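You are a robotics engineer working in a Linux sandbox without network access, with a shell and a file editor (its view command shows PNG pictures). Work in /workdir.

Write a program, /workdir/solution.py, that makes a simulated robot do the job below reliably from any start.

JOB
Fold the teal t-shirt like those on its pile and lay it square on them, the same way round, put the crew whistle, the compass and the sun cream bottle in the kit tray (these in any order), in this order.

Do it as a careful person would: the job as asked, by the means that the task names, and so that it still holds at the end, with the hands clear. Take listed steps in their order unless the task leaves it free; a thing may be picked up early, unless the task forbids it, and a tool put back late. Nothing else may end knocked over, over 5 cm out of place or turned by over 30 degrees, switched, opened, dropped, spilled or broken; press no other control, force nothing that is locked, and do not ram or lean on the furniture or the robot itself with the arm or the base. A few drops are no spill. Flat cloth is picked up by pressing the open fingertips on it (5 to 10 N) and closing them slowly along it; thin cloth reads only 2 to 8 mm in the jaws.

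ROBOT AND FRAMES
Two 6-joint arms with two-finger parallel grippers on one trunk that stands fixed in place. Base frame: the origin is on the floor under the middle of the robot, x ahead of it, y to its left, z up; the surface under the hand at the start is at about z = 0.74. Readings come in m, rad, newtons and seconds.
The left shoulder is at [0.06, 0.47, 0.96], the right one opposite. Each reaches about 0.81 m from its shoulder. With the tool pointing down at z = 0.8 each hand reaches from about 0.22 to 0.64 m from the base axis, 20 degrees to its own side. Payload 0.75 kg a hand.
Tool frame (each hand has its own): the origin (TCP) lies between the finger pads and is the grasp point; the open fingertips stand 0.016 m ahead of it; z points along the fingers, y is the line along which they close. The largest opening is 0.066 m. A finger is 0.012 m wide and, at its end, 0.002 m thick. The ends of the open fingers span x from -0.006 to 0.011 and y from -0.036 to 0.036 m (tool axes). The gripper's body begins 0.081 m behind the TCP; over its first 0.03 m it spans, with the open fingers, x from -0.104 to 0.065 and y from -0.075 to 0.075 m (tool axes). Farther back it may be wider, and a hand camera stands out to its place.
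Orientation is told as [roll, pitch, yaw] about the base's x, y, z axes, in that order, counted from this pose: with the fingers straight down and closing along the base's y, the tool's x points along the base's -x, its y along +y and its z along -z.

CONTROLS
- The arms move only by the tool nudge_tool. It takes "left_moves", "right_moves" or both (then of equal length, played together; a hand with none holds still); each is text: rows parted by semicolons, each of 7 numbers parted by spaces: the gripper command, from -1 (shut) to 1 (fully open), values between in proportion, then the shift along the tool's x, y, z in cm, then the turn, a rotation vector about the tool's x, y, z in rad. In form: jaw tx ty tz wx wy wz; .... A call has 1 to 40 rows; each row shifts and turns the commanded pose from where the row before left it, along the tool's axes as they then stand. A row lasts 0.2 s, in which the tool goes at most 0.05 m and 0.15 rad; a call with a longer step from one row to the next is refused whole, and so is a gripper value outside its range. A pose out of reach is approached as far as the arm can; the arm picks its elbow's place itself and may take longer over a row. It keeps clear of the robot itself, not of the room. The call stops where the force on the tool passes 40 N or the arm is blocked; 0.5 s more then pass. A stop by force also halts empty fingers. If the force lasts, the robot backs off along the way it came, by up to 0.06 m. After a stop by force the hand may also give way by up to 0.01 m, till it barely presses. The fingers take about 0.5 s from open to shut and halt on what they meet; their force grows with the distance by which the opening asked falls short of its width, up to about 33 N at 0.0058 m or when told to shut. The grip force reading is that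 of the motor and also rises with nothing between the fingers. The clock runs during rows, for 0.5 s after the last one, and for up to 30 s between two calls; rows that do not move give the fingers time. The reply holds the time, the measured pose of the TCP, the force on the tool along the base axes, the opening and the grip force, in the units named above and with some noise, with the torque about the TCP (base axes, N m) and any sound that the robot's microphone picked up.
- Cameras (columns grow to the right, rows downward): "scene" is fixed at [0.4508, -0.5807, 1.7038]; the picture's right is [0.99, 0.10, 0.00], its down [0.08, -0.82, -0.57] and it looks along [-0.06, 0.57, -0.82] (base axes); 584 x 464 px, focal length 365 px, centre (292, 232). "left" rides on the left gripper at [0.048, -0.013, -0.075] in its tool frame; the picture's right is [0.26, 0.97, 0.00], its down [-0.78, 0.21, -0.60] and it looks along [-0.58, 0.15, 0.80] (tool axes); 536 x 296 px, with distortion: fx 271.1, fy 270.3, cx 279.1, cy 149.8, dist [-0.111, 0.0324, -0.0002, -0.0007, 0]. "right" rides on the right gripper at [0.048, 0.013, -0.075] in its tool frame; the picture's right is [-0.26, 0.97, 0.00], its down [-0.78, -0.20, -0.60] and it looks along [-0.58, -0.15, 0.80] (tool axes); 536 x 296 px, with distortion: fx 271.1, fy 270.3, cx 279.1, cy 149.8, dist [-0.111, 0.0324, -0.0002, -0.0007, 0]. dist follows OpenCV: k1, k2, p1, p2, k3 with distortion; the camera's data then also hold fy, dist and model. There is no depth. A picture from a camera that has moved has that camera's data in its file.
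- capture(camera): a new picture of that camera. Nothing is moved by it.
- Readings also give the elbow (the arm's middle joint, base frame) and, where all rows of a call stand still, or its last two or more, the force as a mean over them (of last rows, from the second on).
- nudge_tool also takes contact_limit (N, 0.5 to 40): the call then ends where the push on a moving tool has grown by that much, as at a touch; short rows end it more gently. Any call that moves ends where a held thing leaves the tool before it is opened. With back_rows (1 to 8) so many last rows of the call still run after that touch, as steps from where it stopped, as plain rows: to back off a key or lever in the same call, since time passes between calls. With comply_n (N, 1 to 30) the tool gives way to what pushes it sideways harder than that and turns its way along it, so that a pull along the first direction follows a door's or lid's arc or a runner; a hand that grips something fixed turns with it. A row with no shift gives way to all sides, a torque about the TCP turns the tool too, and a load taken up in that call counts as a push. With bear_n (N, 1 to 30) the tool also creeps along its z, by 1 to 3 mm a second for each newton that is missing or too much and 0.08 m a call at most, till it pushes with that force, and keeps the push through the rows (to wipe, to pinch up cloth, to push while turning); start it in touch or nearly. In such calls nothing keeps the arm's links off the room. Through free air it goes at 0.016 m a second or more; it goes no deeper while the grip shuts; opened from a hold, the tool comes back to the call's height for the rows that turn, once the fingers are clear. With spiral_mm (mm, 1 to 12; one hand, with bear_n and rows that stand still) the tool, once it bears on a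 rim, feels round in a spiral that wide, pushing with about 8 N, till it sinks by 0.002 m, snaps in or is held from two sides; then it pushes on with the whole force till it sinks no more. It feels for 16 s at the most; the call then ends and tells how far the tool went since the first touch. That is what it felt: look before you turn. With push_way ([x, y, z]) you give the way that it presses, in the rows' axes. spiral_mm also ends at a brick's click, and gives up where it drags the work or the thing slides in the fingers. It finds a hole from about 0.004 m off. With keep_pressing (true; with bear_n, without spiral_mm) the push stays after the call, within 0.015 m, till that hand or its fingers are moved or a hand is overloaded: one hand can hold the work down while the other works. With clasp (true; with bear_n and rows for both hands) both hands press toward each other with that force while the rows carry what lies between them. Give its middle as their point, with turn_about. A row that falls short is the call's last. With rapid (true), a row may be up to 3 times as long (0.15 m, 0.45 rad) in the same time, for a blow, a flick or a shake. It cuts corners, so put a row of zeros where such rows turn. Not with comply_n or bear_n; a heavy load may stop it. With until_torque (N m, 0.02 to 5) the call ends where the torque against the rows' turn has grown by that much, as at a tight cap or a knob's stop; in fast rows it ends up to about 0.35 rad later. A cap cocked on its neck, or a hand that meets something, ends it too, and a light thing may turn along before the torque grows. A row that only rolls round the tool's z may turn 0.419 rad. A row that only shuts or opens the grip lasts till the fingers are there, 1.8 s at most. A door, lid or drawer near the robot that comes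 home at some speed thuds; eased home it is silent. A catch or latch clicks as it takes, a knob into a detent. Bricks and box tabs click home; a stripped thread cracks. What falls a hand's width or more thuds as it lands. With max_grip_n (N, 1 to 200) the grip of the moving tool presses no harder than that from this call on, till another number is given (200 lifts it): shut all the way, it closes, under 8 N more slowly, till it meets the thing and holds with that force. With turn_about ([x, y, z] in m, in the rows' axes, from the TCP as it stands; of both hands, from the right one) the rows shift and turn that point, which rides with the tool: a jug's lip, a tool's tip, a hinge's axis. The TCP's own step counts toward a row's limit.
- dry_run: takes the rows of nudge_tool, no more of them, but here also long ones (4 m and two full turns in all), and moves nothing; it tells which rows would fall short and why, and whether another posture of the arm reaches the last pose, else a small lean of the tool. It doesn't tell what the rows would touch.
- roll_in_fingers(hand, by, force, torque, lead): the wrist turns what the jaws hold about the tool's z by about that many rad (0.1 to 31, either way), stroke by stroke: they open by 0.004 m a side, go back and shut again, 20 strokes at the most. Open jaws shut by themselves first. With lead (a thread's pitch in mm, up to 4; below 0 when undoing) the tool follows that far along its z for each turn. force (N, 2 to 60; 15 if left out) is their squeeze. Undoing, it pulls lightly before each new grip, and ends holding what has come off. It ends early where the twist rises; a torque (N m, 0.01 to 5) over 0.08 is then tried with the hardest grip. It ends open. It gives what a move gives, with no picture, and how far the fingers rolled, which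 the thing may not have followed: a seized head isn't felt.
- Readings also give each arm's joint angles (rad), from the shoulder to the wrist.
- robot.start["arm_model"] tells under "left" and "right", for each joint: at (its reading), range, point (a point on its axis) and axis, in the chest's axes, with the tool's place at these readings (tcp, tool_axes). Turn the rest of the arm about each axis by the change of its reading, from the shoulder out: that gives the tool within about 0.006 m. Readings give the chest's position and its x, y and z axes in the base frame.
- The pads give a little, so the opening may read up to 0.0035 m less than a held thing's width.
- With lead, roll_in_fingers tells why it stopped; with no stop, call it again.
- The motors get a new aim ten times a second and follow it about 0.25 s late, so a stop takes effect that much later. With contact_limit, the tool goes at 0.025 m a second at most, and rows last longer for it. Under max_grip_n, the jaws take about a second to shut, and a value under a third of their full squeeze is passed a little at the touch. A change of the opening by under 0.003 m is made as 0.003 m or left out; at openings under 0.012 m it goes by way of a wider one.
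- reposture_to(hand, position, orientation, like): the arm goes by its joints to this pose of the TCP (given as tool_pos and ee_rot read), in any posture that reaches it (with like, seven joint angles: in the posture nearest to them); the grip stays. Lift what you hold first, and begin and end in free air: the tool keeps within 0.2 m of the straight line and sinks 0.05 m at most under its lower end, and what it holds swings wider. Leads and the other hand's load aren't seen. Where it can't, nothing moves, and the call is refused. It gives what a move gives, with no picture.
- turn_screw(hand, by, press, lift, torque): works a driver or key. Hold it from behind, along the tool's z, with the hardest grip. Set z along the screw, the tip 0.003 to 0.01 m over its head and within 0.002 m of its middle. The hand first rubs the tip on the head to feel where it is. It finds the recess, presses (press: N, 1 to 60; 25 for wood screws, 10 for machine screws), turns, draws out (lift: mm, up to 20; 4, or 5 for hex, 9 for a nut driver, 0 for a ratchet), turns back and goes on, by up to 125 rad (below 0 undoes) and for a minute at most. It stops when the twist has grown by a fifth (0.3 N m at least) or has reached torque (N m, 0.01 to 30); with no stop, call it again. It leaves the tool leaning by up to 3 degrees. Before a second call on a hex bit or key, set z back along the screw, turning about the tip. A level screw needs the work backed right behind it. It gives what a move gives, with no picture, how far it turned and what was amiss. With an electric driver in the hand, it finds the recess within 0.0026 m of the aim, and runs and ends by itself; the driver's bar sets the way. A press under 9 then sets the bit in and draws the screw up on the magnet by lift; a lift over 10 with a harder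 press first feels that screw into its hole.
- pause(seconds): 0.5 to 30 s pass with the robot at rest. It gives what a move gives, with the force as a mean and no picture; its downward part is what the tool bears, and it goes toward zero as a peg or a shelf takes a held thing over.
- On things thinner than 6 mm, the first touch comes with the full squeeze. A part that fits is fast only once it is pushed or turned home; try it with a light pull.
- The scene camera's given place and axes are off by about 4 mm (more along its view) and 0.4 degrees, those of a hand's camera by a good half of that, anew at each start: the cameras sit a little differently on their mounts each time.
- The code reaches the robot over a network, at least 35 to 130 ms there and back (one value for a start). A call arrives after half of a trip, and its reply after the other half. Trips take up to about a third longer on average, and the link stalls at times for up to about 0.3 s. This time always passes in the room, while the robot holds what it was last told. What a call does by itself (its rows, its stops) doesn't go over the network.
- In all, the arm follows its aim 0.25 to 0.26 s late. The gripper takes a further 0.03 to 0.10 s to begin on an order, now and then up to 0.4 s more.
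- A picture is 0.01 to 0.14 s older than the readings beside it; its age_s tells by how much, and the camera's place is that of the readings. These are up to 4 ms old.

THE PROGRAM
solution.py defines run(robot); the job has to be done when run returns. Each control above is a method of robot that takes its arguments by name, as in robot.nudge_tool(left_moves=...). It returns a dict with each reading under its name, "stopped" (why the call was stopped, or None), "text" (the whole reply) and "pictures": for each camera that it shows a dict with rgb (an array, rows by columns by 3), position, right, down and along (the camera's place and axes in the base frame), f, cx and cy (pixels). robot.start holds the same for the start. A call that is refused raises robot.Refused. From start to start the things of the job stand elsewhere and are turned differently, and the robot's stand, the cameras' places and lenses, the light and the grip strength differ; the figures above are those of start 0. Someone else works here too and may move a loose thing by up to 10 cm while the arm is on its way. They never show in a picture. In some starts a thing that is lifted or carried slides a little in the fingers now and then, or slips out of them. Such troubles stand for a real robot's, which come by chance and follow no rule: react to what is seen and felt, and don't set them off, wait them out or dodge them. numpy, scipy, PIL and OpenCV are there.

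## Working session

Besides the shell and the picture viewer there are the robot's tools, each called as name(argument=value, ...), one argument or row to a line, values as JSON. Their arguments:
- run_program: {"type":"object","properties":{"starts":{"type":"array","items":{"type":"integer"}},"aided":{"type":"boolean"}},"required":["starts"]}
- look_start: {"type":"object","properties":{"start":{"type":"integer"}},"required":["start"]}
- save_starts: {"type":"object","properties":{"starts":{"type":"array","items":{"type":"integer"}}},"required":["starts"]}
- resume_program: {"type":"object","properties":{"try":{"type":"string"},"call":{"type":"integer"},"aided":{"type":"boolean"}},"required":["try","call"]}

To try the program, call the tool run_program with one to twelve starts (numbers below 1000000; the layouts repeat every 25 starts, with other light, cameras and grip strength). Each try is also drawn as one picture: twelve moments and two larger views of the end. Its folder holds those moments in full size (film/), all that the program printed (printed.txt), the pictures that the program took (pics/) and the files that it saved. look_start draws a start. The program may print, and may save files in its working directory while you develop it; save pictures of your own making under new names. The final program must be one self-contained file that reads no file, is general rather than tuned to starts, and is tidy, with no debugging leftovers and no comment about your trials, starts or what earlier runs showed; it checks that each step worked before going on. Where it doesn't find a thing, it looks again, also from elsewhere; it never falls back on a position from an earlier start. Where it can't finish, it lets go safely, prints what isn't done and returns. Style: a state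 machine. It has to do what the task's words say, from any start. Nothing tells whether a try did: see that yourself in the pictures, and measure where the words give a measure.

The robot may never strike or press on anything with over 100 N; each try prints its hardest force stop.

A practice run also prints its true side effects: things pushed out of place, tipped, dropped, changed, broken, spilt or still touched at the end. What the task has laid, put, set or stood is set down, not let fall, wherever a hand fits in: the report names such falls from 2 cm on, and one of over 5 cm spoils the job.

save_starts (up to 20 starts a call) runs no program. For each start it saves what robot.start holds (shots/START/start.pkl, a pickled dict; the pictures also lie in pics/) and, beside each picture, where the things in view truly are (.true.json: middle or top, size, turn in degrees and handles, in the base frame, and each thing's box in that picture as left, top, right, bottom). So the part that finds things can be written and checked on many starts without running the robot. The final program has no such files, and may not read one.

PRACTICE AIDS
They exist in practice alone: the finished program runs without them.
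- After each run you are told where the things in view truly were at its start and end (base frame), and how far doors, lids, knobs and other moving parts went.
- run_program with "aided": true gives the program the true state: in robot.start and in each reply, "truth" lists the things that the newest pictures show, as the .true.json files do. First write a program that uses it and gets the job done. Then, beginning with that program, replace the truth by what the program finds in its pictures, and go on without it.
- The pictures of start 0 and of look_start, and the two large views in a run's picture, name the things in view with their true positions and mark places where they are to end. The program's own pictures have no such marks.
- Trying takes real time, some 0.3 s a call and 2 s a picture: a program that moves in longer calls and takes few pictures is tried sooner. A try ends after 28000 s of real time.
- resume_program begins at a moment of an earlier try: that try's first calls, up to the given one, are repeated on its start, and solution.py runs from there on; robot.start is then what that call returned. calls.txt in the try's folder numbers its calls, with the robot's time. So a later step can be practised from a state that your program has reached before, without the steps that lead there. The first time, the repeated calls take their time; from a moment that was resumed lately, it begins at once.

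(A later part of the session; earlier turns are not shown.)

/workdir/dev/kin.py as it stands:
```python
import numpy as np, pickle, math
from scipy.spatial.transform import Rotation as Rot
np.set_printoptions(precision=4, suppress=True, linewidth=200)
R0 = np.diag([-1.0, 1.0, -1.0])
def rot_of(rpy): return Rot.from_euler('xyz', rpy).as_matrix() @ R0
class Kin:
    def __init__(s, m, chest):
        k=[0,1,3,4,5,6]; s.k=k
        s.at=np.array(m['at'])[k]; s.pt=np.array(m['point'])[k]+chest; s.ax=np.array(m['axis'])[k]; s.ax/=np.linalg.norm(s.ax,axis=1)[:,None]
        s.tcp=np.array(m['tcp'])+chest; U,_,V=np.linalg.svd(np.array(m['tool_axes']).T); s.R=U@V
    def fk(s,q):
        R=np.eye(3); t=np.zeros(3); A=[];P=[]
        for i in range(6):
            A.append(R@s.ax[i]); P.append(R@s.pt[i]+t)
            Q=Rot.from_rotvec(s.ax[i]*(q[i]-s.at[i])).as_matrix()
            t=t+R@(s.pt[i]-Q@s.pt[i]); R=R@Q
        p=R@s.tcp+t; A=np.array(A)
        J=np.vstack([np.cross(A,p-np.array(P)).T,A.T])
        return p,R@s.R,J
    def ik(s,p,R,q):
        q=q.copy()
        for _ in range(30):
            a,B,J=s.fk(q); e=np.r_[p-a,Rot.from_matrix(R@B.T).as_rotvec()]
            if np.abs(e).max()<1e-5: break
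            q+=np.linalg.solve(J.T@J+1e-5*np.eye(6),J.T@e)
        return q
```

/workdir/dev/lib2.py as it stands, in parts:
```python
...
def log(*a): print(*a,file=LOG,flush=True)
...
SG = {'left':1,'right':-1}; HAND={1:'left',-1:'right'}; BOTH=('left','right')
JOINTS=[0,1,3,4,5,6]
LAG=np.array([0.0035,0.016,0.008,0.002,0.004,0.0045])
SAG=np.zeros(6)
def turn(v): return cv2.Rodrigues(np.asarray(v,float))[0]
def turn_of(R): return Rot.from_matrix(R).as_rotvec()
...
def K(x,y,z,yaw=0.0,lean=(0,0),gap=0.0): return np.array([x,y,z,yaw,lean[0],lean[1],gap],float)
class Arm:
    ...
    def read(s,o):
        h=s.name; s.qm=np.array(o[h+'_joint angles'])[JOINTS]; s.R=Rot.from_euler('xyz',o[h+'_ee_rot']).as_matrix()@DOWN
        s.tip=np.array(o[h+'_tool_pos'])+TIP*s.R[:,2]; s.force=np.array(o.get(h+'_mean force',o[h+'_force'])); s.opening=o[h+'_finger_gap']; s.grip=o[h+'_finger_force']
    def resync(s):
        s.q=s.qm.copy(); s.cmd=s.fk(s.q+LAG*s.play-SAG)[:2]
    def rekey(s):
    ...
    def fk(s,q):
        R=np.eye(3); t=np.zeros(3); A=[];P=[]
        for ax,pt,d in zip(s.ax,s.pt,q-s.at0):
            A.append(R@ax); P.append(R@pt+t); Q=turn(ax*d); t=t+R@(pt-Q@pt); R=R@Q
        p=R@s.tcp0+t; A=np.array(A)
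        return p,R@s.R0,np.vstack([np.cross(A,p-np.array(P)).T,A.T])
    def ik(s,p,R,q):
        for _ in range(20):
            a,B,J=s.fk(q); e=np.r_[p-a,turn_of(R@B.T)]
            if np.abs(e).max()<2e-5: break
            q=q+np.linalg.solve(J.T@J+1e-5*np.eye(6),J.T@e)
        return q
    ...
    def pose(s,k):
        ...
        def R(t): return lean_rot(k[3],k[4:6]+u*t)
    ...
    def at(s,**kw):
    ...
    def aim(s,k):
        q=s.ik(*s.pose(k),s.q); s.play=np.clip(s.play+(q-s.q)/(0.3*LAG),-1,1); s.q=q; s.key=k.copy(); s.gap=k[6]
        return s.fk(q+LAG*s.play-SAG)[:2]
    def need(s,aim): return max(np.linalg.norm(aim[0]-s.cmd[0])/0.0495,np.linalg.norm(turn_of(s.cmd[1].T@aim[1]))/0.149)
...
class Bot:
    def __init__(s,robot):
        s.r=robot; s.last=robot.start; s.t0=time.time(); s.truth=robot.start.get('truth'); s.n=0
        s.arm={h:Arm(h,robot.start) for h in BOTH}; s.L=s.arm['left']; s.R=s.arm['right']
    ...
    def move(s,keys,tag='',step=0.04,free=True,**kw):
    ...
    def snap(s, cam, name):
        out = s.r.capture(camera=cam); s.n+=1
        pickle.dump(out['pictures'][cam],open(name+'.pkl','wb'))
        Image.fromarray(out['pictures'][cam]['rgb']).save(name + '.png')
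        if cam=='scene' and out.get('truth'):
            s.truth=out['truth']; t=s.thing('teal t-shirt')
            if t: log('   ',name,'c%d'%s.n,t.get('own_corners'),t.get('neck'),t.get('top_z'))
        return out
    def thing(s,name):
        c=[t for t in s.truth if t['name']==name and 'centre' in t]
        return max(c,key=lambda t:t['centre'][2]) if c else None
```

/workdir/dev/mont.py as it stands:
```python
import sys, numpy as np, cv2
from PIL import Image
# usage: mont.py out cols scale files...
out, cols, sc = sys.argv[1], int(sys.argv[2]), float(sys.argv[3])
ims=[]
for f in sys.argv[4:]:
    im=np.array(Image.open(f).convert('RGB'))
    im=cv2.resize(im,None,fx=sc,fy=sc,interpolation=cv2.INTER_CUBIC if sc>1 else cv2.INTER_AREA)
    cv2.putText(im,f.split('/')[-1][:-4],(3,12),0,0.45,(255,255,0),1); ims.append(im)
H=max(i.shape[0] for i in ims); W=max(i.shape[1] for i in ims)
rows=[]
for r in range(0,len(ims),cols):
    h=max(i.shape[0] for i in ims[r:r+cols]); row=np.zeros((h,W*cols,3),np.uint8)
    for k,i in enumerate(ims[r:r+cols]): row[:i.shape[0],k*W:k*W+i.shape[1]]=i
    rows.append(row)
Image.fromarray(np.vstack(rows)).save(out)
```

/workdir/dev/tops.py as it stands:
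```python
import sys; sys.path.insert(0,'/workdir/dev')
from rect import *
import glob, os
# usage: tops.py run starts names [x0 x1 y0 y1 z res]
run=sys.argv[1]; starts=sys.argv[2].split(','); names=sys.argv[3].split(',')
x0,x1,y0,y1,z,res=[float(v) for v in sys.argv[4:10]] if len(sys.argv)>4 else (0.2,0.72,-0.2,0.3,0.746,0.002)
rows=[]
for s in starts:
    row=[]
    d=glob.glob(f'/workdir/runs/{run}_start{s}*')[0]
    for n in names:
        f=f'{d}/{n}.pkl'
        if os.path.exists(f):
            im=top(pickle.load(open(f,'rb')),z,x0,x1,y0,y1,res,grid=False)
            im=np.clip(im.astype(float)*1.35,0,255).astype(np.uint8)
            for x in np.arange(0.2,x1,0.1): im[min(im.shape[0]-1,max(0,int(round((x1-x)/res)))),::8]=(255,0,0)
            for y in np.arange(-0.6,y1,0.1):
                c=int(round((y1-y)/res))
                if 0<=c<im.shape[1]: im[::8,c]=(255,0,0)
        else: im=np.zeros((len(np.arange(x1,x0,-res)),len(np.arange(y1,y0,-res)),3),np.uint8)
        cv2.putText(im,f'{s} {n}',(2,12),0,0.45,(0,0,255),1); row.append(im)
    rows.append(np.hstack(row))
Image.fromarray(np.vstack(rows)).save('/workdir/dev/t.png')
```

run_program(
  starts=[3,5,9,12],
  aided=true,
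)

```text
start 3: the program ran to its end; ended at 95 s after 62 calls; force stops 0; side effects: none; picture: runs/007_start3/film.png
truly, at the start (base frame, m): teal t-shirt middle [0.461, 0.05, 0.742], its own corners (two of the hem, then the upper outer ends) [[0.229, -0.117, 0.742], [0.23, 0.216, 0.742], [0.576, 0.302, 0.743], [0.576, -0.203, 0.743]], the middle of its top edge [0.664, 0.05, 0.742], 100% lying open; crew whistle middle [0.507, 0.326, 0.75], turned 82.0 degrees; kit tray top [0.343, 0.382, 0.744], turned -59.0 degrees; compass middle [0.321, 0.531, 0.749], turned 176.0 degrees; sun cream bottle middle [0.547, -0.288, 0.783], turned -130.0 degrees; kit tray middle [0.343, 0.382, 0.757], turned -59.0 degrees; folded teal t-shirt middle [0.346, -0.318, 0.771], turned -88.0 degrees; folded teal t-shirt middle [0.345, -0.315, 0.75], turned -91.0 degrees
truly, at the end (base frame, m): teal t-shirt middle [0.461, 0.05, 0.742], its own corners (two of the hem, then the upper outer ends) [[0.229, -0.117, 0.742], [0.23, 0.216, 0.742], [0.576, 0.302, 0.743], [0.576, -0.203, 0.743]], the middle of its top edge [0.664, 0.05, 0.742], 100% lying open; crew whistle middle [0.507, 0.326, 0.75], turned 82.0 degrees; kit tray top [0.343, 0.382, 0.744], turned -59.0 degrees; compass middle [0.321, 0.531, 0.749], turned 176.0 degrees; sun cream bottle middle [0.547, -0.288, 0.783], turned -130.0 degrees; folded teal t-shirt middle [0.346, -0.318, 0.771], turned -88.0 degrees; folded teal t-shirt middle [0.345, -0.315, 0.75], turned -91.0 degrees; kit tray middle [0.343, 0.382, 0.757], turned -59.0 degrees

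start 5: the program ran to its end; ended at 109 s after 62 calls; force stops 0; side effects: none; picture: runs/007_start5/film.png
truly, at the start (base frame, m): teal t-shirt middle [0.461, 0.05, 0.742], its own corners (two of the hem, then the upper outer ends) [[0.229, -0.117, 0.742], [0.23, 0.216, 0.742], [0.576, 0.302, 0.743], [0.576, -0.203, 0.743]], the middle of its top edge [0.664, 0.05, 0.742], 100% lying open; crew whistle middle [0.578, 0.361, 0.75], turned -48.0 degrees; kit tray top [0.316, 0.346, 0.744], turned -89.0 degrees; compass middle [0.392, 0.502, 0.749], turned 116.0 degrees; sun cream bottle middle [0.645, -0.343, 0.783], turned -10.0 degrees; kit tray middle [0.316, 0.346, 0.757], turned -89.0 degrees; folded teal t-shirt middle [0.357, -0.295, 0.771], turned -99.0 degrees; folded teal t-shirt middle [0.355, -0.297, 0.75], turned -101.0 degrees
truly, at the end (base frame, m): teal t-shirt middle [0.461, 0.05, 0.742], its own corners (two of the hem, then the upper outer ends) [[0.229, -0.117, 0.742], [0.23, 0.216, 0.742], [0.576, 0.302, 0.743], [0.576, -0.203, 0.743]], the middle of its top edge [0.664, 0.05, 0.742], 100% lying open; crew whistle middle [0.578, 0.361, 0.75], turned -48.0 degrees; kit tray top [0.316, 0.346, 0.744], turned -89.0 degrees; compass middle [0.392, 0.502, 0.749], turned 116.0 degrees; sun cream bottle middle [0.645, -0.343, 0.783], turned -10.0 degrees; folded teal t-shirt middle [0.357, -0.295, 0.771], turned -99.0 degrees; folded teal t-shirt middle [0.355, -0.297, 0.75], turned -101.0 degrees; kit tray middle [0.316, 0.346, 0.757], turned -89.0 degrees

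start 9: the program ran to its end; ended at 105 s after 62 calls; force stops 0; side effects: none; picture: runs/007_start9/film.png
truly, at the start (base frame, m): teal t-shirt middle [0.461, 0.05, 0.742], its own corners (two of the hem, then the upper outer ends) [[0.229, -0.117, 0.742], [0.23, 0.216, 0.742], [0.576, 0.302, 0.743], [0.576, -0.203, 0.743]], the middle of its top edge [0.664, 0.05, 0.742], 100% lying open; crew whistle middle [0.267, 0.516, 0.75], turned -11.0 degrees; kit tray top [0.363, 0.368, 0.744], turned -123.0 degrees; compass middle [0.333, 0.638, 0.749], turned 39.0 degrees; sun cream bottle middle [0.577, -0.355, 0.783], turned 83.0 degrees; kit tray middle [0.363, 0.368, 0.757], turned -123.0 degrees; folded teal t-shirt middle [0.352, -0.295, 0.771], turned -100.0 degrees; folded teal t-shirt middle [0.35, -0.296, 0.75], turned -103.0 degrees
truly, at the end (base frame, m): teal t-shirt middle [0.461, 0.05, 0.742], its own corners (two of the hem, then the upper outer ends) [[0.229, -0.117, 0.742], [0.23, 0.216, 0.742], [0.576, 0.302, 0.743], [0.576, -0.203, 0.743]], the middle of its top edge [0.664, 0.05, 0.742], 100% lying open; crew whistle middle [0.267, 0.516, 0.75], turned -11.0 degrees; kit tray top [0.363, 0.368, 0.744], turned -123.0 degrees; compass middle [0.333, 0.638, 0.749], turned 39.0 degrees; sun cream bottle middle [0.577, -0.355, 0.783], turned 83.0 degrees; kit tray middle [0.363, 0.368, 0.757], turned -123.0 degrees; folded teal t-shirt middle [0.352, -0.295, 0.771], turned -100.0 degrees; folded teal t-shirt middle [0.35, -0.296, 0.75], turned -103.0 degrees

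start 12: the program ran to its end; ended at 104 s after 62 calls; force stops 0; side effects: none; picture: runs/007_start12/film.png
truly, at the start (base frame, m): teal t-shirt middle [0.461, 0.05, 0.742], its own corners (two of the hem, then the upper outer ends) [[0.229, -0.117, 0.742], [0.23, 0.216, 0.742], [0.576, 0.302, 0.743], [0.576, -0.203, 0.743]], the middle of its top edge [0.664, 0.05, 0.742], 100% lying open; crew whistle middle [0.47, 0.489, 0.75], turned 68.0 degrees; kit tray top [0.333, 0.372, 0.744], turned -15.0 degrees; compass middle [0.325, 0.584, 0.749], turned -53.0 degrees; sun cream bottle middle [0.564, -0.266, 0.783], turned -154.0 degrees; kit tray middle [0.333, 0.372, 0.757], turned -15.0 degrees; folded teal t-shirt middle [0.345, -0.293, 0.771], turned -90.0 degrees; folded teal t-shirt middle [0.344, -0.291, 0.75], turned -93.0 degrees
truly, at the end (base frame, m): teal t-shirt middle [0.461, 0.05, 0.742], its own corners (two of the hem, then the upper outer ends) [[0.229, -0.117, 0.742], [0.23, 0.216, 0.742], [0.576, 0.302, 0.743], [0.576, -0.203, 0.743]], the middle of its top edge [0.664, 0.05, 0.742], 100% lying open; crew whistle middle [0.47, 0.489, 0.75], turned 68.0 degrees; kit tray top [0.333, 0.372, 0.744], turned -15.0 degrees; compass middle [0.325, 0.584, 0.749], turned -53.0 degrees; sun cream bottle middle [0.564, -0.266, 0.783], turned -154.0 degrees; kit tray middle [0.333, 0.372, 0.757], turned -15.0 degrees; folded teal t-shirt middle [0.345, -0.293, 0.771], turned -90.0 degrees; folded teal t-shirt middle [0.344, -0.291, 0.75], turned -93.0 degrees; canvas proofer tin middle [0.87, 0.72, 0.8], turned -74.0 degrees
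```

```bash
cd /workdir; head -24 runs/007_start3/log.txt | cut -c1-200; cat > dev/fit2.py <<'E'
import pickle, numpy as np
np.set_printoptions(precision=4,suppress=True,linewidth=200)
for st in (3,5,9,12):
    rec=pickle.load(open(f'runs/007_start{st}/rec.pkl','rb'))
    for h in ('left','right'):
        r=[x for x in rec if x[0]==h]; Q=np.array([x[1] for x in r]); C=np.array([x[2] for x in r]); M=np.array([x[3] for x in r]); P=np.array([x[4] for x in r])
        e=np.array([x[6]-x[5][:3] for x in r])*1000
        out=[]
        for i in range(6):
            A=np.c_[np.ones(len(r)),P[:,i]]; y=(M-C)[:,i]; c=np.linalg.lstsq(A,y,rcond=None)[0]; out.append('%.4f %.4f (%.4f)'%(*c,(y-A@c).std()))
        print(st,h[0],' | '.join(out),e.mean(0).round(1),e.std(0).round(1))
E
python3 dev/fit2.py
```

```text
time: 0.9
left_tool_pos: [0.3494, 0.4017, 0.9811]
left_ee_rot: [0.002, 0.0, 0.0]
left_force: [1.0, 0.3, 2.3]
left_moment: [0.06, 0.16, 0.03]
left_finger_gap: 0.0659
left_finger_force: 0.0
left_joint angles: [0.232, -0.164, 0.0, 2.021, 0.0, 1.286, 0.23]
left_elbow: [0.0699, 0.4681, 1.2659]
right_tool_pos: [0.4052, -0.5769, 0.9567]
right_ee_rot: [0.007, 0.033, 0.0]
right_force: [0.5, -0.9, 0.5]
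right_moment: [0.04, 0.05, -0.04]
right_finger_gap: 0.0659
right_finger_force: 0.0
right_joint angles: [-0.298, 0.084, 0.0, 1.817, -0.003, 1.274, -0.297]
right_elbow: [0.1412, -0.495, 1.2539]
chest position: [0.0, 0.0, 0.9599]
chest axes: [[1.0, 0.0, 0.0], [0.0, 1.0, 0.0], [0.0, 0.0, 1.0]]
time: 2.3
left_tool_pos: [0.3495, 0.4007, 0.9798]
left_ee_rot: [0.002, 0.002, -0.002]
left_force: [0.7, 0.0, 2.1]
left_moment: [0.01, 0.14, -0.02]
3 l -0.0014 -0.0035 (0.0026) | 0.0243 -0.0181 (0.0084) | 0.0021 -0.0056 (0.0094) | -0.0007 -0.0035 (0.0028) | 0.0016 -0.0058 (0.0059) | -0.0009 -0.0046 (0.0032) [ -1.8   1.2 -12.7] [1.3 1.1 5.5]
3 r 0.0001 -0.0029 (0.0019) | 0.0201 -0.0181 (0.0056) | 0.0085 -0.0110 (0.0051) | 0.0005 -0.0025 (0.0023) | -0.0010 -0.0051 (0.0040) | 0.0003 -0.0042 (0.0030) [ -2.7  -0.5 -12.1] [1.2 1.2 4.3]
5 l -0.0011 -0.0032 (0.0023) | 0.0191 -0.0186 (0.0071) | 0.0125 -0.0115 (0.0093) | 0.0006 -0.0024 (0.0028) | -0.0021 -0.0045 (0.0061) | -0.0012 -0.0022 (0.0036) [ -3.1   0.4 -14. ] [1.2 1.2 5.4]
5 r 0.0011 -0.0034 (0.0030) | 0.0227 -0.0192 (0.0069) | 0.0034 -0.0090 (0.0064) | 0.0003 -0.0031 (0.0048) | 0.0022 -0.0046 (0.0050) | -0.0001 -0.0037 (0.0071) [ -2.4  -0.2 -11.9] [1.2 1.3 4.8]
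9 l -0.0008 -0.0034 (0.0032) | 0.0222 -0.0187 (0.0091) | 0.0047 -0.0085 (0.0146) | 0.0004 -0.0031 (0.0031) | 0.0007 -0.0069 (0.0090) | -0.0008 -0.0041 (0.0052) [ -2.2   1.2 -12.7] [1.8 1.1 5.1]
9 r -0.0019 -0.0031 (0.0026) | 0.0216 -0.0223 (0.0083) | 0.0056 -0.0106 (0.0107) | 0.0007 -0.0023 (0.0026) | -0.0007 -0.0059 (0.0071) | -0.0002 -0.0040 (0.0042) [ -1.6  -1.3 -12.3] [1.6 1.2 5.4]
12 l -0.0020 -0.0031 (0.0030) | 0.0230 -0.0219 (0.0093) | 0.0019 -0.0108 (0.0100) | 0.0018 -0.0022 (0.0024) | 0.0020 -0.0038 (0.0068) | -0.0015 -0.0036 (0.0035) [ -1.7   1.2 -11.7] [1.5 1.6 5. ]
12 r -0.0005 -0.0023 (0.0031) | 0.0213 -0.0194 (0.0087) | 0.0110 -0.0123 (0.0132) | -0.0006 -0.0022 (0.0032) | -0.0047 -0.0032 (0.0082) | -0.0009 -0.0043 (0.0040) [ -2.4  -0.8 -15.1] [1.6 1.5 5.7]
```

```bash
cd /workdir; cat > dev/fit2.py <<'E'
import pickle, numpy as np
np.set_printoptions(precision=4,suppress=True,linewidth=200)
import sys; sys.path.insert(0,'dev')
from kin import Kin
for st in (3,5,9,12):
    rec=pickle.load(open(f'runs/007_start{st}/rec.pkl','rb')); s0=pickle.load(open(f'shots/{st}/start.pkl','rb'))
    for h in ('left','right'):
        r=[x for x in rec if x[0]==h]; Q=np.array([x[1] for x in r]); C=np.array([x[2] for x in r]); M=np.array([x[3] for x in r]); P=np.array([x[4] for x in r])
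        e=np.array([x[6]-x[5][:3] for x in r])*1000; tip=np.array([x[6] for x in r])
        rad=np.linalg.norm(tip[:,:2]-[0.06,0.47*(1 if h=='left' else -1)],axis=1)
        A=np.c_[np.ones(len(r)),rad-0.5,P[:,1],P[:,1]*(rad-0.5),P[:,2],P[:,4]]; c=np.linalg.lstsq(A,e[:,2],rcond=None)[0]
        print(st,h[0],c.round(1),(e[:,2]-A@c).std().round(1))
    if st==3:
        for i in range(24): print(np.round(rad[i],2),P[i].round(1),((M-C)[i]*1000).round(),e[i].round(), (np.diff(Q,axis=0,prepend=Q[:1])[i,1:3]).round(2))
E
python3 dev/fit2.py
```

```text
3 l [-14.6 -45.8   2.6  13.7  -0.5  -0.5] 1.2
3 r [-14.2 -44.6   1.8  10.7   0.1  -0. ] 0.9
0.48 [-1.  1. -1. -1.  1.  1.] [ 2.  2. 20.  2. -3. -3.] [ -4.  -1. -12.] [0. 0.]
0.48 [ 1.  1. -1. -1.  1.  1.] [-5.  8. 12.  3. -3. -4.] [ -2.  -1. -13.] [ 0.01 -0.01]
0.56 [-1.  1. -1.  1.  1. -1.] [ 1.  0. 28. -3. -8.  9.] [ -4.  -1. -15.] [ 0.35 -0.57]
0.41 [ 1. -1.  1.  1.  1.  1.] [-1. 41. -3. -4.  0.  0.] [ -3.  -1. -11.] [-0.43  0.73]
0.47 [-1.  1. -1. -1.  1.  1.] [  3.  -6.  33.   2. -13.  -3.] [ -3.  -3. -11.] [ 0.23 -0.38]
0.48 [ 1.  1. -1.  1.  1.  1.] [-2.  5. 15. -3. -2.  3.] [ -3.  -1. -12.] [ 0.02 -0.04]
0.62 [-1.   1.  -0.2 -1.  -1.  -1. ] [ 2. 10. 10.  7. 14.  2.] [ -3.  -0. -19.] [ 0.22 -0.42]
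0.62 [-1.   1.  -0.2 -1.  -1.  -1. ] [ 0. 11.  8.  7.  7. -0.] [ -2.  -1. -19.] [0. 0.]
0.67 [ 1.   1.  -0.6 -1.  -1.   1. ] [-2.  9.  5.  5.  8. -7.] [ -1.   1. -17.] [ 0.03 -0.  ]
0.51 [-1. -1.  1.  1. -1.  1.] [ 0. 43. -1. -2.  2. -8.] [ -3.  -1. -16.] [-0.43  0.76]
0.51 [-1.  -0.2  1.   1.  -1.  -0.3] [ 0. 23.  4.  1.  1. -0.] [ -4.  -1. -14.] [0.   0.01]
0.51 [-1. -1. -1.  1.  1. -1.] [ 7. 42. 19. -5. -5. 10.] [ -4.   1. -16.] [-0.01 -0.05]
0.52 [-1.  1. -1.  1.  1. -1.] [ 3.  5. 17. -2. -4.  5.] [ -3.  -0. -13.] [ 0.35 -0.53]
0.52 [ 1. -1.  1.  1. -1.  1.] [-2. 51. -5. -3.  6. -2.] [ -3.   1. -18.] [-0.01  0.03]
0.52 [ 1. -1. -1.  1.  1.  1.] [ 0. 48. 19. -3. -7. -2.] [ -3.   2. -19.] [-0.   -0.01]
0.56 [ 1. -1.  1. -1. -1. -1.] [-4. 47. -2.  4.  6.  3.] [ -4.   0. -20.] [-0.14  0.29]
0.56 [ 1. -1.  1. -1. -1. -1.] [-2. 47. -2.  2.  6.  1.] [ -4.   0. -20.] [0. 0.]
0.62 [-1.  1. -1.  1.  1. -1.] [ 3.  1. 25. -2. -6.  7.] [ -4.  -1. -17.] [ 0.27 -0.49]
0.33 [ 1. -1.  1.  1.  1.  1.] [-4. 35. -6. -2. -5.  2.] [-0. -1. -7.] [-0.87  1.24]
0.32 [-1. -1.  1. -1. -1. -1.] [ 6. 32. -4.  1.  1.  5.] [-1. -0. -6.] [-0.02  0.02]
0.29 [-1. -1.  1. -1.  1. -1.] [ 5. 24. -1.  4. -7.  4.] [-1. -1. -4.] [-0.13  0.06]
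0.56 [-1.  1. -1.  1.  1.  1.] [ 1.  5. 18. -3. -9. -5.] [ -2.  -3. -15.] [ 0.91 -1.15]
0.6 [ 1.   1.  -0.1  1.  -1.   1. ] [-1.  7. 10. -5.  3. -5.] [ -3.  -0. -17.] [ 0.1  -0.18]
0.62 [-1.   1.  -0.8  1.  -1.  -1. ] [ 3.  6. 13. -6.  9. 10.] [ -3.  -2. -16.] [ 0.01 -0.  ]
5 l [-14.9 -46.6   1.8  13.2  -0.7  -0.5] 1.3
5 r [-14.4 -45.4   2.5  11.3  -0.2  -0.4] 1.2
9 l [-14.1 -48.5   0.1  11.4  -2.4  -0.9] 2.8
9 r [-15.1 -50.3   2.5  13.4  -1.2  -0.5] 1.7
12 l [-14.3 -49.3   2.8  15.9  -0.5  -0.1] 1.4
12 r [-15.  -41.4   1.6  11.5  -0.4  -0.2] 2.5
```

```bash
cd /workdir; for s in 19 6 9 14 5; do echo $s; grep -A6 " s6 " runs/006_start$s/log.txt | grep -v hover | cut -c1-200; done; python3 dev/mont.py dev/m0.png 3 0.9 runs/006_start19/tr_0r.png runs/006_start19/tr_1r.png runs/006_start19/s7l.png runs/006_start6/tr_0r.png runs/006_start6/tr_1r.png runs/006_start6/s7l.png  runs/006_start17/tr_0r.png runs/006_start17/hf_0r.png runs/006_start17/hf_1r.png
```

```text
19
    s6 c44 [[0.576, 0.001, 0.757], [0.589, 0.074, 0.747], [0.492, -0.007, 0.754], [0.496, 0.077, 0.756]] [0.591, 0.041, 0.742] 0.785
press    c46 t=80.9/602 r tip=[0.377 0.041 0.76 ] err=[-1.  0. 11.] rerr=[-1. -1.  1.] tilt=29 F=[-8.2, -16.3, 17.7] gap=0.0609 ff=0.1  
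close    c48 t=81.9/608 r tip=[0.376 0.042 0.758] err=[-27.   1.  23.] rerr=[-1. -0.  1.] tilt=29 F=[-3.0, -6.2, 0.5] gap=0.0528 ff=0.0 stopped in row 1 (right hand): the force on the tool passed its 
lift     c50 t=84.7/634 r tip=[0.437 0.01  0.978] err=[ -1.  -1. -22.] rerr=[-2.  2. -0.] tilt=16 F=[2.2, 2.2, -2.6] gap=0.0021 ff=33.2  
    s7 c51 [[0.497, -0.038, 0.752], [0.504, 0.068, 0.767], [0.455, -0.018, 0.796], [0.43, 0.062, 0.804]] [0.444, 0.025, 0.752] 0.987
carry    c53 t=90.2/668 r tip=[ 0.521 -0.378  1.027] err=[-1. -1. -3.] rerr=[ 1.  1. -0.] tilt=1 F=[-7.6, -1.8, -4.6] gap=0.0021 ff=32.9  
6
    s6 c43 [[0.548, 0.017, 0.78], [0.469, 0.156, 0.782], [0.48, 0.046, 0.763], [0.498, 0.097, 0.754]] [0.584, 0.056, 0.742] 0.798
press    c45 t=78.5/510 r tip=[0.382 0.053 0.747] err=[-1. -3.  6.] rerr=[-1.  0.  0.] tilt=17 F=[-1.6, -3.5, 1.2] gap=0.0608 ff=0.1 stopped in row 3 (right hand): the force on the tool passed its lim
close    c47 t=81.0/534 r tip=[0.409 0.061 0.744] err=[-3.  5. 12.] rerr=[ 1.  0. -0.] tilt=19 F=[-4.9, -6.3, 4.4] gap=0.0062 ff=3.9  
lift     c49 t=83.7/559 r tip=[0.43  0.026 0.984] err=[ -1.   1. -16.] rerr=[-1.  1. -0.] tilt=19 F=[7.1, 8.3, 2.4] gap=0.0035 ff=28.4  
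    s7 c50 [[0.47, -0.014, 0.794], [0.38, 0.085, 0.781], [0.474, 0.027, 0.902], [0.436, 0.06, 0.867]] [0.452, 0.032, 0.788] 1.008
carry    c52 t=89.1/599 r tip=[ 0.481 -0.324  1.02 ] err=[  0.  -0. -10.] rerr=[ 1.  1. -0.] tilt=2 F=[6.8, 2.8, 1.3] gap=0.0035 ff=29.3  
9
    s6 c44 [[0.515, -0.047, 0.773], [0.288, -0.109, 0.742], [0.476, -0.002, 0.772], [0.498, 0.025, 0.755]] [0.587, -0.003, 0.742] 0.782
press    c46 t=81.4/585 r tip=[ 0.37  -0.001  0.747] err=[0. 2. 5.] rerr=[ 0. -0. -0.] tilt=9 F=[-3.0, -6.4, 12.7] gap=0.06 ff=0.1  
close    c48 t=84.1/615 r tip=[0.396 0.006 0.744] err=[-3.  8.  7.] rerr=[ 1. -0.  0.] tilt=9 F=[-5.7, -4.6, 9.4] gap=0.0082 ff=9.6  
lift     c50 t=86.9/643 r tip=[ 0.432 -0.031  0.968] err=[ -2.   2. -32.] rerr=[-3.  2. -0.] tilt=7 F=[0.5, 0.5, -3.1] gap=0.0082 ff=9.6  
    s7 c51 [[0.495, -0.015, 0.838], [0.365, -0.051, 0.882], [0.475, -0.04, 0.814], [0.491, 0.009, 0.808]] [0.499, 0.025, 0.742] 0.997
carry    c53 t=92.2/683 r tip=[ 0.476 -0.311  1.01 ] err=[  2.   5. -20.] rerr=[-1.  2. -1.] tilt=2 F=[8.5, 4.0, 1.7] gap=0.0078 ff=9.2  
14
    s6 c44 [[0.556, 0.004, 0.785], [0.473, 0.039, 0.761], [0.477, 0.02, 0.764], [0.463, 0.075, 0.759]] [0.581, 0.031, 0.742] 0.806
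press    c46 t=73.5/539 r tip=[0.363 0.031 0.749] err=[-2.  0.  6.] rerr=[ 0. -0.  0.] tilt=17 F=[-7.9, -13.6, 15.6] gap=0.0596 ff=0.6  
close    c48 t=74.9/553 r tip=[0.362 0.033 0.746] err=[-31.   2.  11.] rerr=[-0.  0.  1.] tilt=17 F=[1.4, 6.2, 5.5] gap=0.0378 ff=0.0 stopped in row 3 (right hand): the force on the tool passed its li
lift     c50 t=77.8/566 r tip=[0.427 0.003 0.98 ] err=[ -1.   1. -20.] rerr=[-2.  2.  0.] tilt=13 F=[0.3, -1.3, -2.4] gap=0.0 ff=21.2  
    s7 c51 [[0.554, 0.005, 0.783], [0.473, 0.038, 0.761], [0.476, 0.021, 0.764], [0.463, 0.075, 0.759]] [0.581, 0.031, 0.742] 0.805
carry    c53 t=83.5/573 r tip=[ 0.489 -0.293  1.02 ] err=[  1.   2. -10.] rerr=[ 0.  1. -0.] tilt=1 F=[9.7, 3.7, 3.6] gap=0.0 ff=21.3  
5
    s6 c43 [[0.508, 0.02, 0.772], [0.511, 0.192, 0.767], [0.478, 0.043, 0.766], [0.468, 0.095, 0.756]] [0.572, 0.057, 0.742] 0.801
press    c45 t=80.0/493 r tip=[0.356 0.055 0.749] err=[ 0. -2.  6.] rerr=[-1. -0.  0.] tilt=17 F=[-7.7, -15.1, 11.4] gap=0.0603 ff=0.1  
close    c47 t=82.7/517 r tip=[0.377 0.062 0.737] err=[-8.  5.  3.] rerr=[ 0. -0.  1.] tilt=17 F=[-9.2, -11.7, 7.9] gap=0.0 ff=25.6  
lift     c49 t=85.5/536 r tip=[0.419 0.029 0.97 ] err=[ -1.   3. -29.] rerr=[-3.  1. -0.] tilt=16 F=[-0.4, -1.6, -3.0] gap=0.0 ff=26.4  
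    s7 c50 [[0.508, 0.02, 0.772], [0.511, 0.196, 0.769], [0.478, 0.043, 0.766], [0.468, 0.094, 0.755]] [0.573, 0.057, 0.742] 0.801
carry    c52 t=91.1/543 r tip=[ 0.483 -0.31   1.014] err=[  3.   5. -16.] rerr=[-1.  2. -0.] tilt=2 F=[8.8, 4.0, 2.5] gap=0.0 ff=25.6  
```

View /workdir/dev/m0.png

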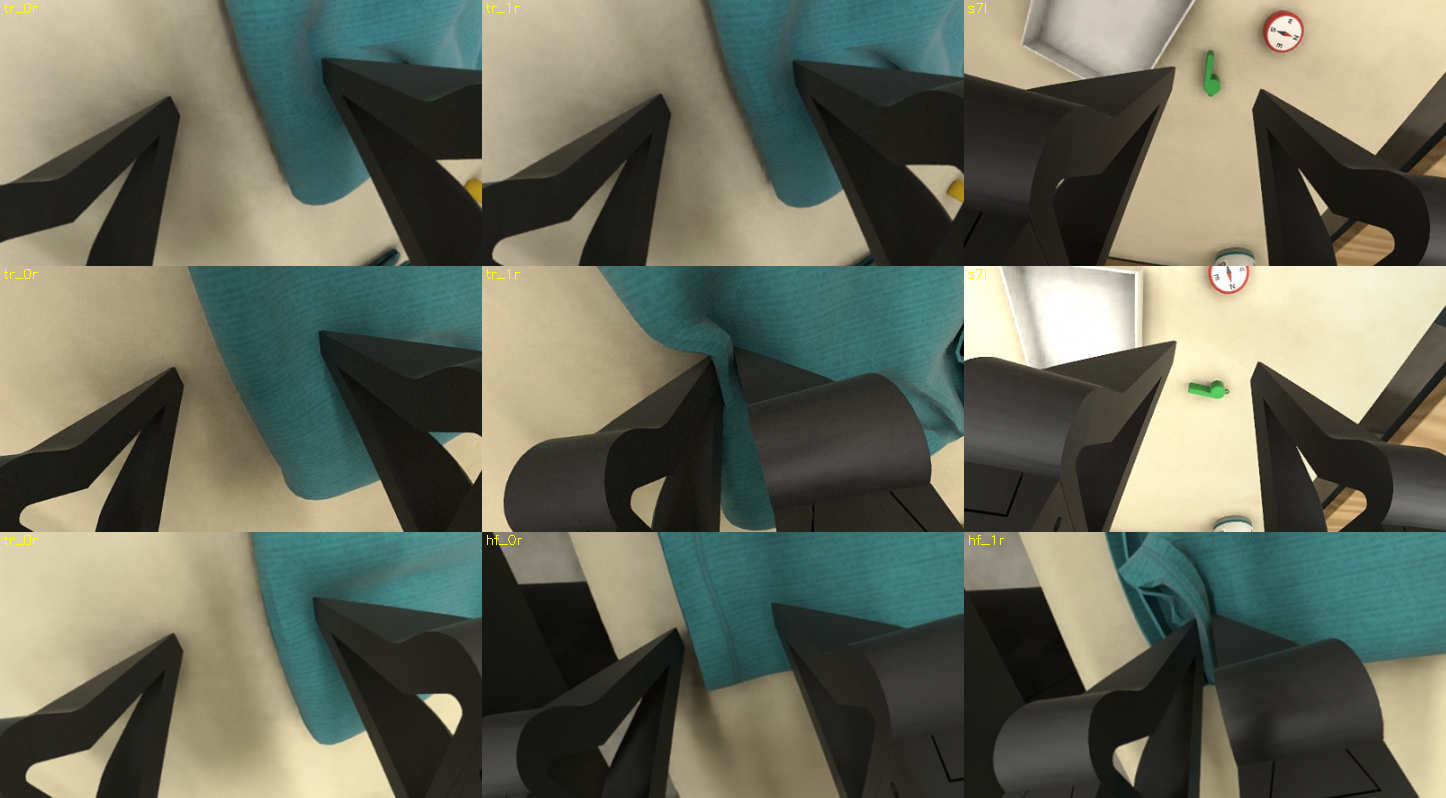

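```bash
cd /workdir; python3 - <<'E'
s=open('dev/lib2.py').read()
s=s.replace("""LAG=np.array([0.0035,0.016,0.008,0.002,0.004,0.0045])
SAG=np.zeros(6)
""","""def lag(r): return np.array([0.0032,0.011+0.018*r,0.0105,0.0025,0.0045,0.004])
def sag(r): return np.array([0,0.048*r,0.008,0,0,0])
""")
s=s.replace("s.q=s.qm.copy(); s.cmd=s.fk(s.q+LAG*s.play-SAG)[:2]","s.q=s.qm.copy(); r=s.radius(s.tip); s.cmd=s.fk(s.q+lag(r)*s.play-sag(r))[:2]\n    def radius(s,p): return float(np.linalg.norm((p[:3]-s.sh)[:2]))")
s=s.replace("(q-s.q)/(0.3*LAG),-1,1); s.q=q; s.key=k.copy(); s.gap=k[6]\n        return s.fk(q+LAG*s.play-SAG)[:2]","(q-s.q)/(0.3*lag(r)),-1,1); s.q=q; s.key=k.copy(); s.gap=k[6]\n        return s.fk(q+lag(r)*s.play-sag(r))[:2]")
s=s.replace("q=s.ik(*s.pose(k),s.q); s.play","r=s.radius(k); q=s.ik(*s.pose(k),s.q); s.play")
s+='''    def finger_key(s,h,m,e,yaw,lean,w,z,low=True):
        """inner finger at xy m, jaws w apart along e; the lower (or the inner) fingertip at height z"""
        k=K(m[0],m[1],TABLE,yaw,lean,w); R=s.arm[h].pose(k)[1]; a=R[:,1]*np.sign(R[:2,1]@e)
        k[:2]+=a[:2]*w/2; k[2]=z+(abs(a[2]) if low else a[2])*(w/2+0.002)+0.006*abs(R[2,0])
        return k
    def pinch(s,spec,gap=0.036,force=6.0,top=0.0,rows=4,name=None,shut=0.0,**kw):
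        """spec {hand:(inner finger xy, outward direction, yaw, lean)}"""
        def key(h,w,z): return s.finger_key(h,*spec[h],w,z)
        hov={h:key(h,gap,TABLE+0.06+top) for h in spec}; hi={h:hov[h].copy() for h in spec}
        for h in spec: hi[h][2]=max(0.87,hov[h][2]+0.02); hi[h][0]=max(hi[h][0],0.26)
        s.move({h:[hi[h],hov[h],key(h,gap,TABLE+0.015+top)] for h in spec},'hover')
        soft={h:s.arm[h].radius(hov[h])**2/0.36*1e-3 for h in spec}
        z={h:TABLE+0.001-force*soft[h] for h in spec}
        s.move({h:[key(h,gap,TABLE+0.005),key(h,gap,z[h])] for h in spec},'press',free=False,step=0.01)
        for _ in range(2):
            f={h:(s.arm[h].tip[2]-s.arm[h].key[2])/soft[h] for h in spec}
            if all(0.6*force<v<1.7*force for v in f.values()): break
            for h in spec: z[h]+=(f[h]-force)*soft[h]
            s.move({h:[key(h,gap,z[h])] for h in spec},'press2',free=False)
        if name:
            for h in spec: s.snap(h,name+'_0'+h[0])
        s.move({h:[key(h,w,z[h]) for w in np.linspace(gap,shut,rows+1)[1:]] for h in spec},'close',free=False,**kw)
        if name:
            for h in spec: s.snap(h,name+'_1'+h[0])
    def let_go(s,dirs,sweep=0.03,up=0.10,gap=0.02):
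        ks={}
        for h,d in dirs.items():
            d=np.asarray(d,float); a=s.arm[h]
            ks[h]=[a.at(gap=gap,dz=0.001),a.at(gap=gap,dz=0.002),a.at(gap=gap,dxy=d*sweep,dz=0.006),a.at(gap=gap,dxy=d*sweep*0.8,dz=up)]
        s.move(ks,'letgo',step=0.03)
    def park(s,hands):
        s.move({h:[s.arm[h].at(z=max(0.92,s.arm[h].key[2])),K(0.30,0.5*SG[h],0.98,0,(0,0),0.036)] for h in hands},'park')
'''
open('dev/lib2.py','w').write(s)
E
cat > dev/e6.py <<'E'
def run(robot):
    b=Bot(robot); b.snap('scene','t0'); R=b.R; h='right'; pile=b.thing('folded teal t-shirt'); log(pile)
    b.move({'left':[K(0.40,0.30,0.86,-math.pi/2,(0,-0.7),0.066)]},'eye')
    def look(n): b.snap('scene',n); b.snap('left',n+'l')
    look('t0')
    b.pinch({h:((0.375+0.04,0.05),np.array([-1,0]),-math.pi/2,(0.1,0))},0.056,top=0.02,rows=5,name='tr')
    b.move({h:[R.at(z=0.77)]},'lift',step=0.02); look('t1')
    b.move({h:[R.at(z=0.82,dx=0.015)]},'lift',step=0.02); look('t2')
    b.move({h:[R.at(z=0.77,dx=-0.04)]},'down',step=0.02); look('t3')
    # turn about a point behind the packet's middle
    c=R.key[:2]+[0.16,0]; ks=[]
    for t in np.linspace(0,math.pi/2,7)[1:]:
        ks.append(R.at(xy=c+0.16*np.array([-math.cos(t),-math.sin(t)])+np.array([-0.16,0.0])*t/(math.pi/2),yaw=-math.pi/2+t,lean=(0,0)))
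    b.move({h:ks},'turn',step=0.02); look('t4')
    px,py=pile['centre'][:2]
    b.move({h:[R.at(z=0.84,y=py+0.14,x=px),R.at(z=0.84,y=py+0.06,x=px)]},'climb',step=0.02); look('t5')
    b.move({h:[R.at(z=0.81,y=py+0.0),R.at(z=0.80,y=py-0.09)]},'drag',step=0.02); look('t6')
    b.let_go({h:(0,-1)},gap=0.035); b.park([h]); look('t7')
E
cat dev/lib2.py dev/e6.py > solution.py; python3 dev/fake.py 17; tail -5 /tmp/fake_start17/log.txt; sed -n 42,47p runs/006_start17/calls.txt | cut -c1-150
```

```text
time 30.0 calls 33
drag    c27 t=26.2/2 r tip=[ 0.348 -0.383  0.8  ] e=[-0. -2. -0.] tilt=1 F=[1. 0. 1.] gap=0.004 ff=0.0  
    t6 c28 [[0.23, -0.117, 0.742], [0.23, 0.216, 0.742], [0.576, 0.302, 0.743], [0.576, -0.202, 0.743]] [0.664, 0.05, 0.742] 0.748
letgo   c30 t=28.4/3 r tip=[ 0.353 -0.402  0.905] e=[5. 3. 5.] tilt=1 F=[1. 0. 1.] gap=0.035013 ff=0.0  
park    c31 t=30.0/3 r tip=[ 0.3   -0.503  0.981] e=[ 0. -3.  1.] tilt=1 F=[1. 0. 1.] gap=0.036003 ff=0.0  
    t7 c32 [[0.23, -0.117, 0.742], [0.23, 0.216, 0.742], [0.576, 0.302, 0.743], [0.576, -0.202, 0.743]] [0.664, 0.05, 0.742] 0.748
42 67.5 s nudge_tool
43 72.3 s nudge_tool
44 72.4 s capture
45 76.2 s nudge_tool
46 77.3 s nudge_tool
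47 77.4 s capture
```

```bash
cd /workdir; python3 - <<'E'
s=open('dev/lib2.py').read()
s=s.replace("        s.r=robot; s.last=robot.start;","        if 'arm_model' not in robot.start: robot.start['arm_model']=pickle.load(open('/workdir/shots/0/start.pkl','rb'))['arm_model']\n        s.r=robot; s.last=robot.start;")
open('dev/lib2.py','w').write(s)
E
cat dev/lib2.py dev/e6.py > solution.py
```

```text
(no output)
```

resume_program(
  try="006_start17",
  call=44,
  aided=true,
)

```text
start 17: the program ran to its end; ended at 105 s after 32 calls; force stops 0; side effects: none; picture: runs/008_start17/film.png
truly, at the start (base frame, m): teal t-shirt middle [0.461, 0.05, 0.742], its own corners (two of the hem, then the upper outer ends) [[0.23, -0.117, 0.742], [0.23, 0.216, 0.742], [0.576, 0.302, 0.743], [0.576, -0.202, 0.743]], the middle of its top edge [0.664, 0.05, 0.742], 100% lying open; crew whistle middle [0.526, 0.451, 0.75], turned 164.0 degrees; kit tray top [0.316, 0.355, 0.744], turned -83.0 degrees; compass middle [0.292, 0.576, 0.749], turned -165.0 degrees; sun cream bottle middle [0.54, -0.305, 0.783], turned -29.0 degrees; kit tray middle [0.316, 0.355, 0.757], turned -83.0 degrees; folded teal t-shirt middle [0.348, -0.291, 0.771], turned -93.0 degrees; folded teal t-shirt middle [0.347, -0.29, 0.75], turned -95.0 degrees
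truly, at the end (base frame, m): teal t-shirt middle [0.363, -0.299, 0.794], its own corners (two of the hem, then the upper outer ends) [[0.405, -0.206, 0.789], [0.372, -0.219, 0.788], [0.394, -0.281, 0.804], [0.317, -0.259, 0.793]], the middle of its top edge [0.386, -0.188, 0.775], 26% lying open; crew whistle middle [0.526, 0.451, 0.75], turned 164.0 degrees; kit tray top [0.316, 0.355, 0.744], turned -83.0 degrees; compass middle [0.292, 0.576, 0.749], turned -165.0 degrees; sun cream bottle middle [0.54, -0.305, 0.783], turned -29.0 degrees; kit tray middle [0.316, 0.355, 0.757], turned -83.0 degrees; folded teal t-shirt middle [0.348, -0.291, 0.771], turned -93.0 degrees; folded teal t-shirt middle [0.347, -0.29, 0.75], turned -95.0 degrees
```

```bash
cd /workdir; cut -c1-170 runs/008_start17/log.txt | grep -v "^    t"; cd runs/008_start17; python3 ../../dev/mont.py ../../dev/m0.png 3 0.9 t0l.png tr_0r.png tr_1r.png t1l.png t2l.png t3l.png t4l.png t5l.png t6l.png; cd ../..; python3 dev/tops.py 008 17 t1,t3,t4,t5,t6,t7 0.15 0.7 -0.45 0.2 0.77 0.0026
```

```text
{'name': 'folded teal t-shirt', 'centre': [0.348, -0.291, 0.771], 'size': [0.189, 0.229, 0.021], 'yaw': -93.0, 'tilt': 0, 'foot_top_z': [0.761, 0.782]}
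eye     c2 t=76.2/3 l tip=[0.397 0.302 0.86 ] e=[-3.  2.  0.] tilt=40 F=[-4.  0.  1.] gap=0.0641 ff=0.0  
hover   c5 t=81.3/9 r tip=[0.383 0.051 0.785] e=[-5.  1.  3.] tilt=9 F=[2. 3. 1.] gap=0.0562 ff=0.0  
press   c6 t=83.1/17 r tip=[0.39  0.048 0.744] e=[ 2. -2.  3.] tilt=8 F=[ 3.  6. 13.] gap=0.0562 ff=0.0  
press2  c7 t=83.9/23 r tip=[0.39  0.048 0.745] e=[ 2. -2.  6.] tilt=8 F=[ 2.  4. 16.] gap=0.0565 ff=0.6  
close   c9 t=85.7/38 r tip=[0.411 0.056 0.743] e=[-4.  6. 10.] tilt=12 F=[ 1.  9. 12.] gap=0.0065 ff=12.6  
lift    c11 t=86.9/48 r tip=[0.415 0.048 0.768] e=[ 0. -2. -2.] tilt=11 F=[ 1.  2. -3.] gap=0.0061 ff=12.0  
lift    c14 t=88.5/64 r tip=[0.43  0.049 0.818] e=[-0. -1. -2.] tilt=14 F=[ 6.  9. -1.] gap=0.005 ff=33.3  
down    c17 t=90.4/81 r tip=[0.392 0.053 0.774] e=[2. 3. 4.] tilt=9 F=[1. 0. 1.] gap=0.005 ff=33.5  
turn    c20 t=95.0/119 r tip=[ 0.389 -0.111  0.768] e=[-1. -1. -2.] tilt=1 F=[-6. -5.  0.] gap=0.0047 ff=32.6  
climb   c23 t=97.8/147 r tip=[ 0.349 -0.231  0.84 ] e=[1. 0. 0.] tilt=0 F=[ 6.  4. -2.] gap=0.0047 ff=32.7  
drag    c26 t=100.6/172 r tip=[ 0.35  -0.382  0.802] e=[ 2. -1.  2.] tilt=0 F=[ 5.  2. -2.] gap=0.0047 ff=32.3  
letgo   c29 t=103.2/192 r tip=[ 0.35  -0.404  0.901] e=[2. 1. 1.] tilt=0 F=[-1. -0. -4.] gap=0.0346 ff=0.1  
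park    c30 t=104.8/194 r tip=[ 0.3   -0.499  0.98 ] e=[-0.  1.  0.] tilt=0 F=[ 1.  0. -4.] gap=0.0346 ff=0.0  
```

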